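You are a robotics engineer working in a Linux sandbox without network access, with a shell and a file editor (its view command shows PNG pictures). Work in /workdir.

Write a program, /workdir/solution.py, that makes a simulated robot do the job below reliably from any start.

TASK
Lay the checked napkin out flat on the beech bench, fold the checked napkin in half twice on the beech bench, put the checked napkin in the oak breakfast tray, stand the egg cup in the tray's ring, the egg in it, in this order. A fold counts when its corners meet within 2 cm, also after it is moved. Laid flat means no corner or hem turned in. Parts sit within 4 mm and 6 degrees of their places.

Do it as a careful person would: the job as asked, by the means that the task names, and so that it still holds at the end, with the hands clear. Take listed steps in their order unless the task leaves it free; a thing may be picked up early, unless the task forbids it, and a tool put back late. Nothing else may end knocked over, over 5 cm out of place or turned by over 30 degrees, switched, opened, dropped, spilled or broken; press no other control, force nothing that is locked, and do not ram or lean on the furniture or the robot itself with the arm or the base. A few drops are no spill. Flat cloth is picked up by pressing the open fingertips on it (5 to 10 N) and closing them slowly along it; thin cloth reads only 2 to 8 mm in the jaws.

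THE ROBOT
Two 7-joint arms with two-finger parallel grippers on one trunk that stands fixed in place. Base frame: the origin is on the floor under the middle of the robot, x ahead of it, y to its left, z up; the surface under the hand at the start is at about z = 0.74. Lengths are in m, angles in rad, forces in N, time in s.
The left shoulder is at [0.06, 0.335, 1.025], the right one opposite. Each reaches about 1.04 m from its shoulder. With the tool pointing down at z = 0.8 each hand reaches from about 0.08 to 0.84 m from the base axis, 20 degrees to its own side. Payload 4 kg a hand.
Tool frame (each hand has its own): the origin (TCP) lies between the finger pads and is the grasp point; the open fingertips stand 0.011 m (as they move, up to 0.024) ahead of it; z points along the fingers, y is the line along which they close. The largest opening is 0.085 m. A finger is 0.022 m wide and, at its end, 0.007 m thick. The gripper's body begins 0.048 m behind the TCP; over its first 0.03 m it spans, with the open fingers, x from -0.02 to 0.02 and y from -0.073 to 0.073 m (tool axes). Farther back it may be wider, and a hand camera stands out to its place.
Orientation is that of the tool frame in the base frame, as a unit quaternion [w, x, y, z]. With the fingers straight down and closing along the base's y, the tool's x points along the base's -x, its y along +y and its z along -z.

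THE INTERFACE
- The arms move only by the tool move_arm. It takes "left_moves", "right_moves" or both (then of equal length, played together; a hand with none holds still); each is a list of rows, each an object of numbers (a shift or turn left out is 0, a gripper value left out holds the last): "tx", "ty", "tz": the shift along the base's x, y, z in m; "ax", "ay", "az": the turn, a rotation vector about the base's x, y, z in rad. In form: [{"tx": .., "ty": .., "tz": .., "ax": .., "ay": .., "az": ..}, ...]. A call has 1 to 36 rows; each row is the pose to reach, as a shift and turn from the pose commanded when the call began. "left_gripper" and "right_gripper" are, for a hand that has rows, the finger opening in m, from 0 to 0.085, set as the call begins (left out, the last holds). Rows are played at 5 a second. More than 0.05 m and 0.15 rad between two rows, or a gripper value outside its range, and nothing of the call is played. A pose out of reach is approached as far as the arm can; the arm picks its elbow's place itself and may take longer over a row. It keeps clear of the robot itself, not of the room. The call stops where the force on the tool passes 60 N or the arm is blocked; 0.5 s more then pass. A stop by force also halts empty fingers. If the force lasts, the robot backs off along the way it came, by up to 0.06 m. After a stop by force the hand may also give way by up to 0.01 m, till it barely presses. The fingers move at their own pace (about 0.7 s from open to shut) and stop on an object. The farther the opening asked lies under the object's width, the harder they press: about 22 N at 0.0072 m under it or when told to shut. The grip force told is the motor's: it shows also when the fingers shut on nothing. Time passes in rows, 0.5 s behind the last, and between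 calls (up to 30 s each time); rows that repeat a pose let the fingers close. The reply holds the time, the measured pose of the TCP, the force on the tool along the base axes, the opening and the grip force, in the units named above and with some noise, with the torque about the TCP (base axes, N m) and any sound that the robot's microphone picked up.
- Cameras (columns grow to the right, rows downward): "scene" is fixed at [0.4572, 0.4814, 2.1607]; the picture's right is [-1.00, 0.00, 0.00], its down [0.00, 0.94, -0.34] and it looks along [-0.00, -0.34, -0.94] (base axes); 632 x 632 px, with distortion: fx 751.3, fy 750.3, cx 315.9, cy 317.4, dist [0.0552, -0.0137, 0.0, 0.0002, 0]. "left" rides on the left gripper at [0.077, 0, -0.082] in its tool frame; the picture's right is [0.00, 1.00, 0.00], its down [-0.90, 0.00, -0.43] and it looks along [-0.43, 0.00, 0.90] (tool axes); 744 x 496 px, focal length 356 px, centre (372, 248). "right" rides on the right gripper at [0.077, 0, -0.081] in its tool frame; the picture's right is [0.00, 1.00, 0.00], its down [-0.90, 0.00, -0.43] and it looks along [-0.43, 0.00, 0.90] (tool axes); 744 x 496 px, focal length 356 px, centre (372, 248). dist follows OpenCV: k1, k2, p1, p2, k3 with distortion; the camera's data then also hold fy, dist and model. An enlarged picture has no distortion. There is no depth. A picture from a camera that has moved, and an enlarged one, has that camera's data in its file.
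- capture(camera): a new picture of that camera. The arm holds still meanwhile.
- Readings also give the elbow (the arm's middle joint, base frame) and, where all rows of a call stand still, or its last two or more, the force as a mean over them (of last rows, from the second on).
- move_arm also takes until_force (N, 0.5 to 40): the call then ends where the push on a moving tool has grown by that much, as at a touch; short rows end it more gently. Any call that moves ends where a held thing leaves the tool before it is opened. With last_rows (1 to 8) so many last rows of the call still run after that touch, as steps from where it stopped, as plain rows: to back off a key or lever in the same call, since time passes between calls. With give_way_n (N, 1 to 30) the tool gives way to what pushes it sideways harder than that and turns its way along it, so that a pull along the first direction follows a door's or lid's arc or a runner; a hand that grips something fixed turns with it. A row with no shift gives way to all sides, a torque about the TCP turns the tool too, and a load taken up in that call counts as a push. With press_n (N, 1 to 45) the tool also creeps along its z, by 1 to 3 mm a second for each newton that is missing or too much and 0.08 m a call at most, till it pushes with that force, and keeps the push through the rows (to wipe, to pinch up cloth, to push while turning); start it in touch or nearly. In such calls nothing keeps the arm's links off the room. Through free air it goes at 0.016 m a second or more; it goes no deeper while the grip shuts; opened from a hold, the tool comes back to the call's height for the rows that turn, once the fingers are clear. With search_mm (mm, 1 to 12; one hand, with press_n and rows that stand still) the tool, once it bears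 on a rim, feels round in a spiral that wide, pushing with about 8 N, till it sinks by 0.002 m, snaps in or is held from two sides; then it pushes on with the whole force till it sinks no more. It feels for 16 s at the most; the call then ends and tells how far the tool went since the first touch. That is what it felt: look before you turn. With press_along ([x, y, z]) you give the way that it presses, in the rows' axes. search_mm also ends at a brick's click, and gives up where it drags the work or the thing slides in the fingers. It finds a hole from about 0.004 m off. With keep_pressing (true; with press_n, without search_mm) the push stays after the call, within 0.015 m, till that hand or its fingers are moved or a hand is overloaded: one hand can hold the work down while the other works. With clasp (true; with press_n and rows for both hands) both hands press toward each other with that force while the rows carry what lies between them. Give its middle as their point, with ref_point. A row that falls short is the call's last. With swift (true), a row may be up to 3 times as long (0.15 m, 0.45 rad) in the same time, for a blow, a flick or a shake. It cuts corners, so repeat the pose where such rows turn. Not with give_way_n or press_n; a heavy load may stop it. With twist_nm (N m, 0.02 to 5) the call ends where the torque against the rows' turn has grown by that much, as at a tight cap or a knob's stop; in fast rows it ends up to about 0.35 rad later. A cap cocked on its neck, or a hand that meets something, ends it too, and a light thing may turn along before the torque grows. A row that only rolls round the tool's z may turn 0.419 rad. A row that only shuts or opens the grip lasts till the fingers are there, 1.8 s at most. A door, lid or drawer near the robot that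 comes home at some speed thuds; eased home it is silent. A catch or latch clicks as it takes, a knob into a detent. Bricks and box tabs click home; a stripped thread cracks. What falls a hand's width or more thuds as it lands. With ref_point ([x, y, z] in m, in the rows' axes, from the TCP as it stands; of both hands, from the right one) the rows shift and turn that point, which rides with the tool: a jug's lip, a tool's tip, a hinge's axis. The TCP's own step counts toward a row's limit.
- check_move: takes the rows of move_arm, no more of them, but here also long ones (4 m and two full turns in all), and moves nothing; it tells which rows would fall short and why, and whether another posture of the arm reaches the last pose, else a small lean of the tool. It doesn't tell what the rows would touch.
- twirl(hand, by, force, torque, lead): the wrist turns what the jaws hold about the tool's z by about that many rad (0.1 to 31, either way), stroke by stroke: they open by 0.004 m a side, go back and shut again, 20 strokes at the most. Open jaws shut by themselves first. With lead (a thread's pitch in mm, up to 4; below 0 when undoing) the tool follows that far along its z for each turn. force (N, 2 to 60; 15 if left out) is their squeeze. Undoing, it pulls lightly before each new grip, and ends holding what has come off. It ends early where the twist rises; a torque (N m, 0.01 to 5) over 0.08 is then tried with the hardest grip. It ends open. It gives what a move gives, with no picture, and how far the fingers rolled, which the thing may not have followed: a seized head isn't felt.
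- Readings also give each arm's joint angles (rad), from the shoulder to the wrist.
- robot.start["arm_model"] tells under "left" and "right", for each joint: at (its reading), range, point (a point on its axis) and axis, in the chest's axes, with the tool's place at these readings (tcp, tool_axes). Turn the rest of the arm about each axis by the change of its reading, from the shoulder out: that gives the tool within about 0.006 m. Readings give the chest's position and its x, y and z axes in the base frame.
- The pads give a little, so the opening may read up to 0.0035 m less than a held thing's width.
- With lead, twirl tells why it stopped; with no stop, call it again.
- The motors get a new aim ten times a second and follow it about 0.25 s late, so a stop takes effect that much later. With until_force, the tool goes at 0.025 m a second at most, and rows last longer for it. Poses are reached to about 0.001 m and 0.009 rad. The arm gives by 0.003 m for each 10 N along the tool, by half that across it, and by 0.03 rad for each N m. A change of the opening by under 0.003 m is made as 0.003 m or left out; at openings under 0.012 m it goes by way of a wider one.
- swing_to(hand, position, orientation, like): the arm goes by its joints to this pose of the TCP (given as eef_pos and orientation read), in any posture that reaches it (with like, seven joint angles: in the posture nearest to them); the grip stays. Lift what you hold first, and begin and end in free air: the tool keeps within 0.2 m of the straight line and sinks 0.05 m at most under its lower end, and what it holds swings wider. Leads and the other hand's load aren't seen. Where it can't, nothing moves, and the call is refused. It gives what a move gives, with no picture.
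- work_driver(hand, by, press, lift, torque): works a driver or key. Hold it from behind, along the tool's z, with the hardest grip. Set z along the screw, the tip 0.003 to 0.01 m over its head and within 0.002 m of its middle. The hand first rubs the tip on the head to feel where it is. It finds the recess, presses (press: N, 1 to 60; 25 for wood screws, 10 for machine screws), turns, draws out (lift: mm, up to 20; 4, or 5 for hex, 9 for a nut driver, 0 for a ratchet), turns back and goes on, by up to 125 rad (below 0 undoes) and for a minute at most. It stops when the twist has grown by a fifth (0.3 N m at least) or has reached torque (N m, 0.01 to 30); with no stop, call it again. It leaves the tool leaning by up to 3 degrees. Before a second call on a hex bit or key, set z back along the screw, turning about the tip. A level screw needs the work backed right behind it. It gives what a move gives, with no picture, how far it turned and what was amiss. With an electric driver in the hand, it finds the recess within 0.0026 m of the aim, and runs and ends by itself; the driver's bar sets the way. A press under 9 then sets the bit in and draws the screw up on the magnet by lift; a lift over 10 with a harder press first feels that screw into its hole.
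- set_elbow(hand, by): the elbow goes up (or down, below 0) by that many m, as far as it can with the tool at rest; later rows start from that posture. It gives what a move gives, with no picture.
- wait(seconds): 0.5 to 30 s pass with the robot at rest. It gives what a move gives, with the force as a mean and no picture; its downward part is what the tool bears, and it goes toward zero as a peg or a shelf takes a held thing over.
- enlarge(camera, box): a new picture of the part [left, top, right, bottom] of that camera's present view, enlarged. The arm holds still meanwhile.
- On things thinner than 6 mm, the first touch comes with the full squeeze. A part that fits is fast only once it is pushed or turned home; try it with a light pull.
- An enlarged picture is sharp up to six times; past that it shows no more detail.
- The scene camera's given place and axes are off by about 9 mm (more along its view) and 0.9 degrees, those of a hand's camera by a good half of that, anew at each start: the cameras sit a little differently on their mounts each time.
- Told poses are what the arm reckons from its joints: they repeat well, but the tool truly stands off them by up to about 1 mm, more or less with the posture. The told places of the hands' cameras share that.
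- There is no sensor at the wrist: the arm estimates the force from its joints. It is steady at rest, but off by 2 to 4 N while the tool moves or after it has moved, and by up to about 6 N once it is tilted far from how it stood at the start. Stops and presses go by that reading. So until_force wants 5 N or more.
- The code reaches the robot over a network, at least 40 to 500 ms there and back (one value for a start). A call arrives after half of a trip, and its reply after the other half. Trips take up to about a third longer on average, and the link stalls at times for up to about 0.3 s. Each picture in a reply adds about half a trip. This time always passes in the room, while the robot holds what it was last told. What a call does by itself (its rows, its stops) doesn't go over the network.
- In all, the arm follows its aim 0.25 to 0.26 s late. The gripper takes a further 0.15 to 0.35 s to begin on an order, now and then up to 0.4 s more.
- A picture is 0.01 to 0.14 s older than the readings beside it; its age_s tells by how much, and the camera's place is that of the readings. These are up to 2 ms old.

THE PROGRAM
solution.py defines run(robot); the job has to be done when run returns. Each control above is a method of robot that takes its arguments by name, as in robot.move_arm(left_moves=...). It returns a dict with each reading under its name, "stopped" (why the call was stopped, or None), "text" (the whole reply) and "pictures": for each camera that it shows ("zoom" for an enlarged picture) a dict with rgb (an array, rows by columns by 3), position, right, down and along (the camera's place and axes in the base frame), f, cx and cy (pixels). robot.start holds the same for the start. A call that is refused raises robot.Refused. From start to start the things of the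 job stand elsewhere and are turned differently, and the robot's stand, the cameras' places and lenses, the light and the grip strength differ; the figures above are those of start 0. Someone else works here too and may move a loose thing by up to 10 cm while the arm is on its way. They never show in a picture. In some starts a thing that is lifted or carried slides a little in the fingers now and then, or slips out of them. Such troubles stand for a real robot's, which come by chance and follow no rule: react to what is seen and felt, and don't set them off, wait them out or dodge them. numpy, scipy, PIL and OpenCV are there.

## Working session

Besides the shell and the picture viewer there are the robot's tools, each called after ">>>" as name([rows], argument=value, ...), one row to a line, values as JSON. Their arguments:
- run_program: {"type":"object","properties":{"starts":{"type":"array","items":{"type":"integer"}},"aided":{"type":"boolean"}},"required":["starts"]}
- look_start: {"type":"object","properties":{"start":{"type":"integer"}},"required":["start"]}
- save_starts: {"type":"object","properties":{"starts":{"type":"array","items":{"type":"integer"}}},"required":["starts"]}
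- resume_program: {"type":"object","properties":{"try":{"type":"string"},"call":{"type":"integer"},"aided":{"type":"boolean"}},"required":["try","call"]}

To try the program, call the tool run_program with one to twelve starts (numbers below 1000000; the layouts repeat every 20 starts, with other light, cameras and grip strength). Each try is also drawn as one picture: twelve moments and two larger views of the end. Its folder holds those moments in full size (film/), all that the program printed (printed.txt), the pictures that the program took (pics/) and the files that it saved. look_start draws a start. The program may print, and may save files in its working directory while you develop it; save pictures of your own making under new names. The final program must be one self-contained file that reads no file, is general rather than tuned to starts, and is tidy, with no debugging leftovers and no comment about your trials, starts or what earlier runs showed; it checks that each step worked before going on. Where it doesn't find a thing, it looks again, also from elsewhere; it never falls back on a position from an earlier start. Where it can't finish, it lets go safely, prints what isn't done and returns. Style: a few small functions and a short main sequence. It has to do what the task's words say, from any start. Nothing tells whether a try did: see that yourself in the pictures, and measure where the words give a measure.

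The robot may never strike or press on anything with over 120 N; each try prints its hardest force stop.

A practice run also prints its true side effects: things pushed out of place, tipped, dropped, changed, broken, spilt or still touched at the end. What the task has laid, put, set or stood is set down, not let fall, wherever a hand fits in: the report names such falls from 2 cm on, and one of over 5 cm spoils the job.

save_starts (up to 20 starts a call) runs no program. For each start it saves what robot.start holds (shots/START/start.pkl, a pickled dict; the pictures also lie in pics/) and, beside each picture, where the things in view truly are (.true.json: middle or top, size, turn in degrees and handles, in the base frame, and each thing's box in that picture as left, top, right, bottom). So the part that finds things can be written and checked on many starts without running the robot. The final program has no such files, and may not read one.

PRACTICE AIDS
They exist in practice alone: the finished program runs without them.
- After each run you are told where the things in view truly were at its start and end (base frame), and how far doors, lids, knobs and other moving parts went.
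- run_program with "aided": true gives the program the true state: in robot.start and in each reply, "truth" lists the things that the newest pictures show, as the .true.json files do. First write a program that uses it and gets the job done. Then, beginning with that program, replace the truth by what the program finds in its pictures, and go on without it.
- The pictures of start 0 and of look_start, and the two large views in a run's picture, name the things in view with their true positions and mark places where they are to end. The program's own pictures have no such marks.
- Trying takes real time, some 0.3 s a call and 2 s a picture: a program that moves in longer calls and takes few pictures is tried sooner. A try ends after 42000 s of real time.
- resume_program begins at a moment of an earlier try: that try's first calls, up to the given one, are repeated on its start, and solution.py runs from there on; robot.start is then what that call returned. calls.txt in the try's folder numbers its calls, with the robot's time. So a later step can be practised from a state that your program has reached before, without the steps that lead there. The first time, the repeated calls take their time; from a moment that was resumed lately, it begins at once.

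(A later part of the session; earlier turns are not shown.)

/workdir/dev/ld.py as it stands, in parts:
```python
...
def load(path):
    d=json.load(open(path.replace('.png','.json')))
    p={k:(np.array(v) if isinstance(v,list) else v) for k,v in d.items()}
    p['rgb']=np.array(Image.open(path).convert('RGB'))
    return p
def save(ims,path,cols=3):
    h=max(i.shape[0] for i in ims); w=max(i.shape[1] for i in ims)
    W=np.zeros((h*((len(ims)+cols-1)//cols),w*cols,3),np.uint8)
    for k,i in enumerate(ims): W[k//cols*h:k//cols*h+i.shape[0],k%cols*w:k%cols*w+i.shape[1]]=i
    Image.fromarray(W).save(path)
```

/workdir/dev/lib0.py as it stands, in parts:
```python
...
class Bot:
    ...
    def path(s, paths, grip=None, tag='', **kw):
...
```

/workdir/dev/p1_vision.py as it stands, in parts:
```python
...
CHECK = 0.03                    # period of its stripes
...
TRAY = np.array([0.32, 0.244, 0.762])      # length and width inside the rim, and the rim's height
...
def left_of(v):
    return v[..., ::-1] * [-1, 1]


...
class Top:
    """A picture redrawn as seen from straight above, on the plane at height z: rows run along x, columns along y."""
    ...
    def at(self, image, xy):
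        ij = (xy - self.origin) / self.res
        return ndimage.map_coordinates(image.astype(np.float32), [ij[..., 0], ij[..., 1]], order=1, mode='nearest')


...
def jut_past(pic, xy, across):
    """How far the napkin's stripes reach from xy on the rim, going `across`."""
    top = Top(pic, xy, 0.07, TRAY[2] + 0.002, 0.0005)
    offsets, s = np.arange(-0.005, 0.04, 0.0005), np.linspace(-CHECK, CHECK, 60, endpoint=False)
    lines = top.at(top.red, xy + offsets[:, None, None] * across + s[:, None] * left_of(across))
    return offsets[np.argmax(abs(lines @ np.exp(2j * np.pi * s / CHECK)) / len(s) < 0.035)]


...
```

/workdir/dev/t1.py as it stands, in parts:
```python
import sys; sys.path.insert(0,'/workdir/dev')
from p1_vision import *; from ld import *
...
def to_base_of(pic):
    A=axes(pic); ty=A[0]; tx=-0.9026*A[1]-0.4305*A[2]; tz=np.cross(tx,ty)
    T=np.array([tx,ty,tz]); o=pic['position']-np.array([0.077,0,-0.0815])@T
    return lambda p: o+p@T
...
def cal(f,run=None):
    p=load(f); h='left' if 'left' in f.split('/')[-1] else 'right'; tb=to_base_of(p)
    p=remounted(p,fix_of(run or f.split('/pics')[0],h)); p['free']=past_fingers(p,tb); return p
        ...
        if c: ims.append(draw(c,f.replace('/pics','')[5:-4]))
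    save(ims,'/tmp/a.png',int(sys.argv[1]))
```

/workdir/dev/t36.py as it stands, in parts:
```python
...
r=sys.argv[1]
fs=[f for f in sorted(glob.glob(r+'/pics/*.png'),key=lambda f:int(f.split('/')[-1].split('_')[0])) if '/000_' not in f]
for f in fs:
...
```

```bash
cd /workdir/dev; cat > t38.py <<'EOF'
import sys; sys.path.insert(0,'/workdir/dev'); sys.path.insert(0,'/workdir')
from t1 import *
import json
from PIL import Image
ims=[]
for r in sys.argv[1:]:
    fs=[f for f in sorted(glob.glob(r+'/pics/*.png'),key=lambda f:int(f.split('/')[-1].split('_')[0])) if '/000_' not in f]
    for i,f in enumerate(fs[:-2]):
        Z=[json.load(open(g[:-4]+'.json'))['position'][2] for g in fs[i:i+3]]
        if abs(Z[0]-1.16)<0.012 and Z[1]<0.95 and 'left' in fs[i+1] and 'right' in fs[i+2]:
            g=fs[i+1]; p=cal(g); rim=to_base_of(load(g))(np.array([0,0,0.024]))[:2]+(0.05,0); across=np.array([0,1.])
            top=Top(p,rim,0.07,TRAY[2]+0.002,0.0005)
            offsets,s=np.arange(-0.005,0.03,0.002),np.linspace(-CHECK,CHECK,60,endpoint=False)
            lines=top.at(top.red,rim+offsets[:,None,None]*across+s[:,None]*left_of(across))
            j=jut_past(p,rim,across)
            print(r[-3:],g[-12:-4],round(j*1000),(abs(lines@np.exp(2j*np.pi*s/CHECK))/len(s)*100).round().astype(int))
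            im=np.ascontiguousarray(top.rgb[::-1,::-1]); cv2.line(im,(140,0),(140,15),(0,255,0),1); cv2.putText(im,f'{r[-3:]} {g[-12:-9]} jut {j*1000:.0f}',(3,270),0,0.5,(255,255,0),1); ims.append(im)
save(ims,'/tmp/a.png',7)
EOF
python3 t38.py ../runs/261_* ../runs/255_*
```

```text
214 177_left -5 [0 0 0 0 0 0 0 0 0 0 0 0 0 0 0 0 0 0]
215 118_left 19 [20 22 22 22 22 22 21 12  6  6  6  6  3  0  0  0  0  0]
216 094_left 12 [22 22 22 19  9  6  6  6  6  3  2  0  0  0  0  0  0  0]
217 125_left 14 [22 22 22 22 20 10  6  6  6  5  2  0  0  0  0  0  0  0]
219 105_left 12 [22 22 22 22 19  9  6  6  4  2  2  0  0  0  0  0  0  0]
220 212_left 15 [18 19 18 18 18 18 14  7  5  5  4  2  0  0  0  0  0  0]
200 314_left 12 [21 21 21 19  9  6  6  6  5  3  0  0  0  0  0  0  0  0]
201 095_left 10 [22 22 20 14  7  6  6  6  2  5  0  0  0  0  0  0  0  0]
202 205_left 12 [ 6  6  6  9 18 22 22 22 10  1  0  0  0  0  0  0  0  0]
203 204_left 11 [ 6  6  7 14 21 20 20 12  2  0  1  0  0  0  0  0  0  0]
203 513_left 15 [ 6  6  6  6  6 14 22 22 22 21  6  0  0  0  0  0  0  0]
204 189_left 16 [ 6  6  6  6  6 10 19 21 21 21 15  1  0  0  0  0  0  0]
205 153_left 14 [ 6  6  6  6  8 20 22 22 22  4  0  0  0  0  0  0  0  0]
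205 435_left 16 [ 6  6  6  6  6  6 11 22 22 22 20  6  0  0  0  0  0  0]
205 674_left 17 [ 6  6  6  6  6  9 18 21 22 21 20  2  0  0  0  0  0  0]
206 179_left 18 [19 17 12  7  6  6  6  6  6  9  9  8  1  0  0  0  0  0]
206 438_left -5 [0 0 0 1 0 0 0 1 0 1 1 0 0 0 0 0 0 0]
206 636_left 15 [22 22 22 22 21 13  6  6  6  6  3  0  0  0  0  0  0  0]
207 104_left 16 [23 22 22 22 22 21 12  6  6  6  6  2  0  0  0  0  0  0]
208 345_left 13 [ 6  6  6  7 13 17 19 19 17  2  0  0  0  0  0  0  0  0]
208 976_left 15 [ 5  5  5  5  8 18 18 17 17  8  3  0  0  0  0  0  0  0]
209 278_left 11 [22 22 22 22 14  6  6  6  4  0  1  0  0  0  0  0  0  0]
209 654_left 16 [ 6  6  6 13 17 21 22 22  9 12  8  0  0  0  0  0  0  0]
209 898_left -5 [3 1 5 6 3 0 0 0 0 1 1 0 0 0 0 0 0 0]
210 091_left 13 [22 22 22 22 16  7  6  6  6  3  3  0  0  0  0  0  0  0]
211 098_left 13 [22 22 22 22 16  7  6  6  6  2  3  4  1  0  0  0  0  0]
```

View /tmp/a.png

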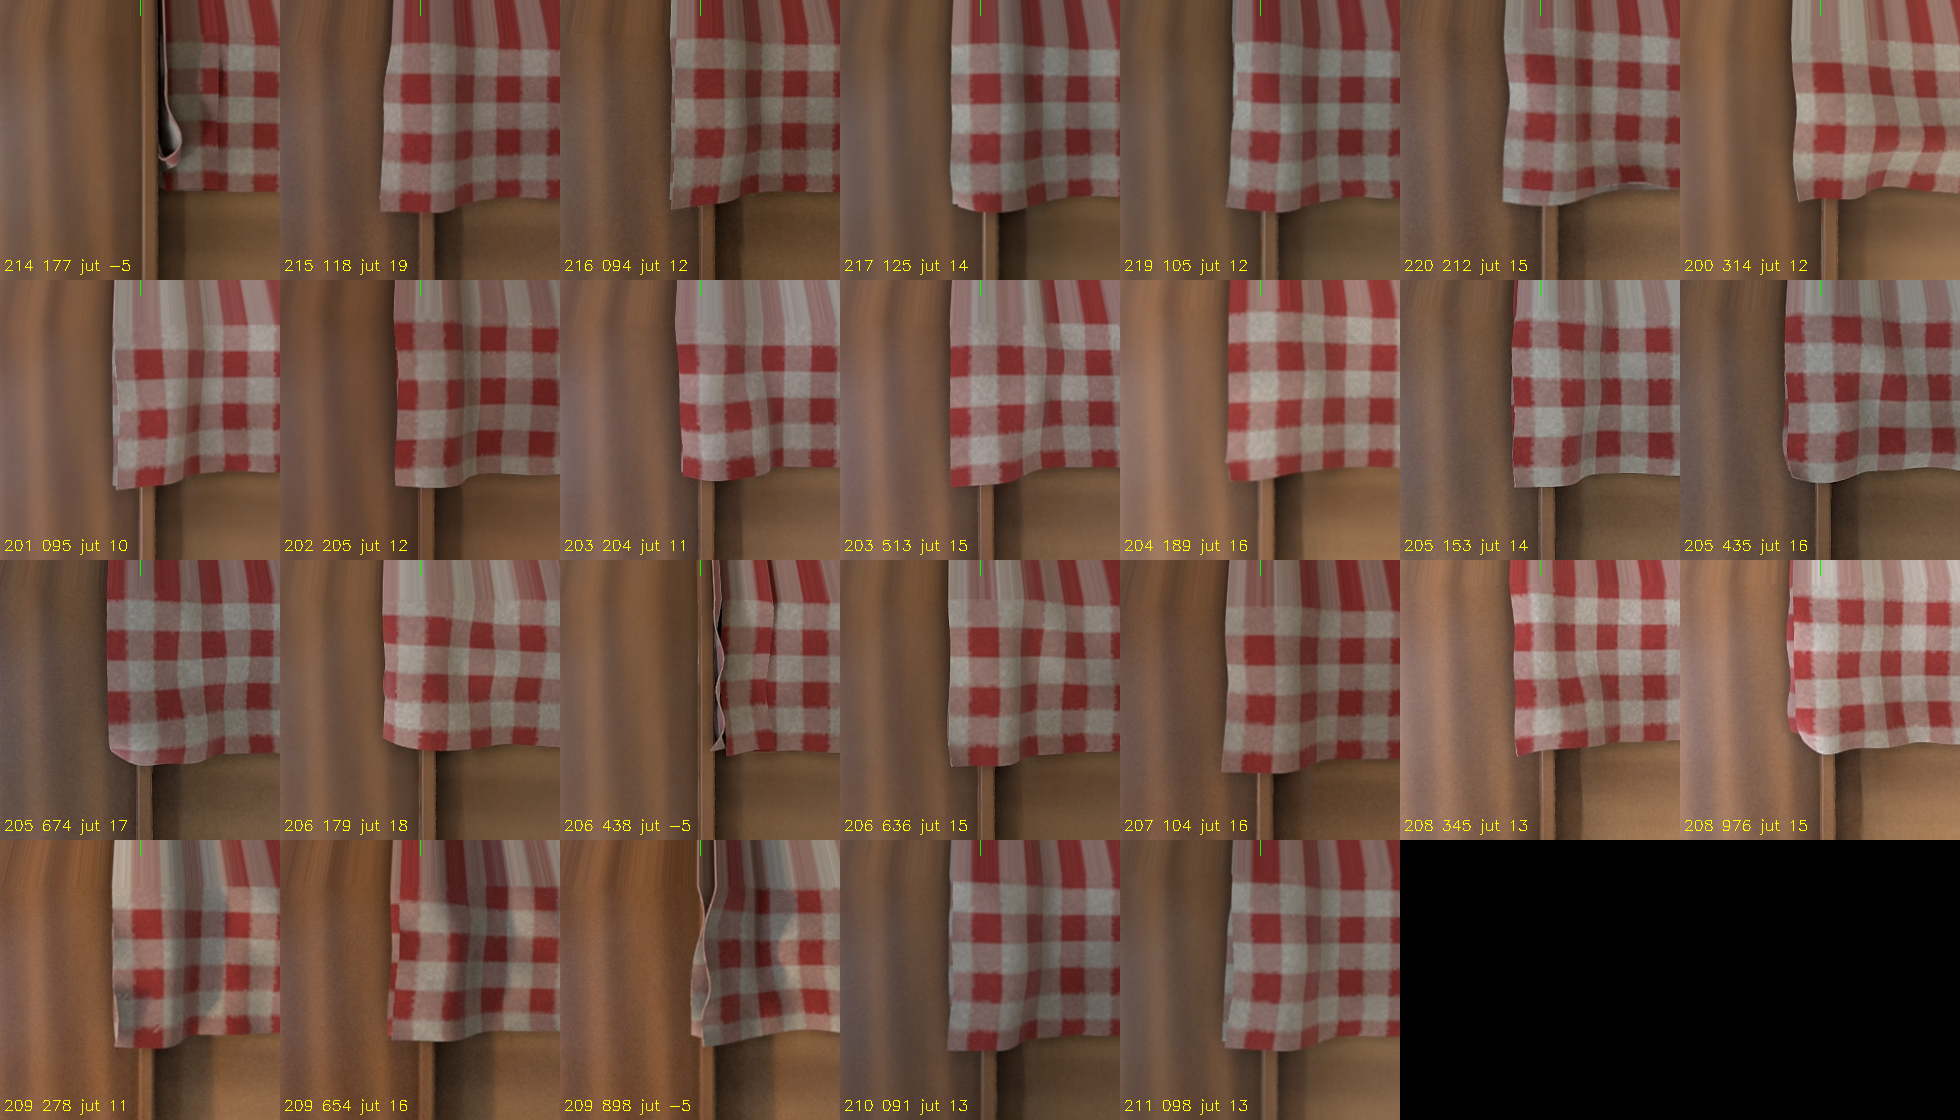

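View /workdir/runs/261_start217/film.png

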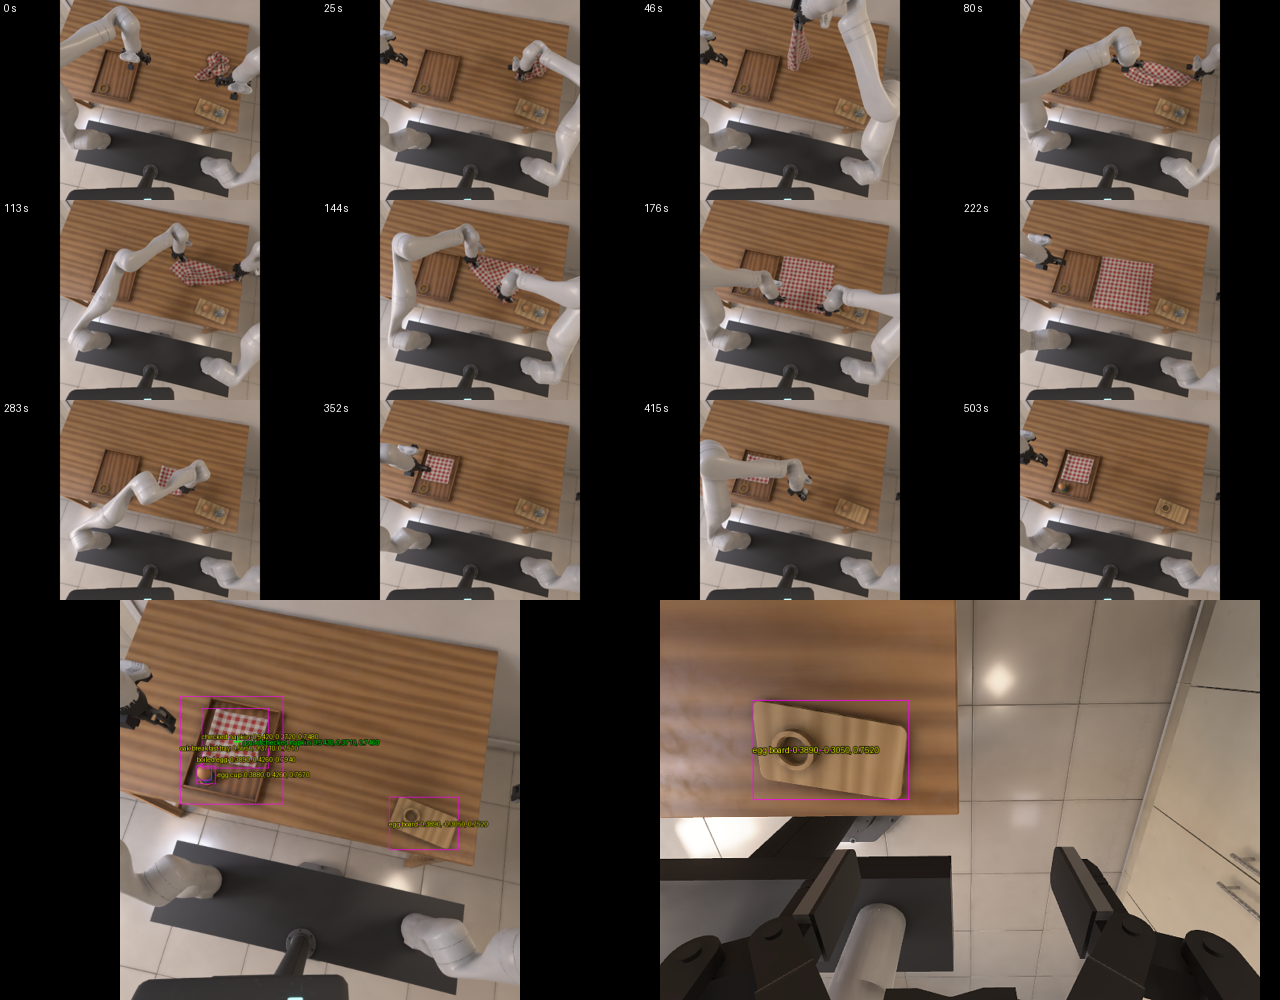

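```bash
cd /workdir; python3 -c "import solution; print(solution.PATIENCE, solution.run)"; diff solution.py runs/261_start217/solution.py; grep -nE "truth|pickle|DEV|[^_]open\(|mm\(|/workdir" solution.py; grep -n "^import\|^from" solution.py; tail -16 solution.py
```

```text
7000 <function run at 0x7f163ae74180>
835c835
< PATIENCE = 7000                 # time after which no more is done to spread the napkin
---
> PATIENCE = 450                  # time after which no more is done to spread the napkin
2:from collections import namedtuple
3:from contextlib import suppress
4:from itertools import takewhile
6:import cv2
7:import numpy as np
8:from scipy import ndimage
9:from scipy.optimize import least_squares
10:from scipy.spatial.transform import Rotation
# ---------------------------------------------------------------- the job

def run(robot):
    arms = Arms(robot)
    undone = ['the napkin folded in the tray', 'the egg cup in its ring', 'the egg in the cup']
    try:
        serve_napkin(arms, Site(arms))
        undone.pop(0)
        site = Site(arms)
        cup = stand_in(arms, site, CUP, RING, search(arms, site, RING, site.tray.xy), TRAY_FLOOR)
        undone.pop(0)
        stand_in(arms, site, EGG, CUP, cup, IN_CUP, cup)
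    except Trouble as trouble:
        print(f'Stopped, as {trouble}. Not done: ' + ', '.join(undone) + '.')
    with suppress(Trouble):
        arms.park(HANDS)
```

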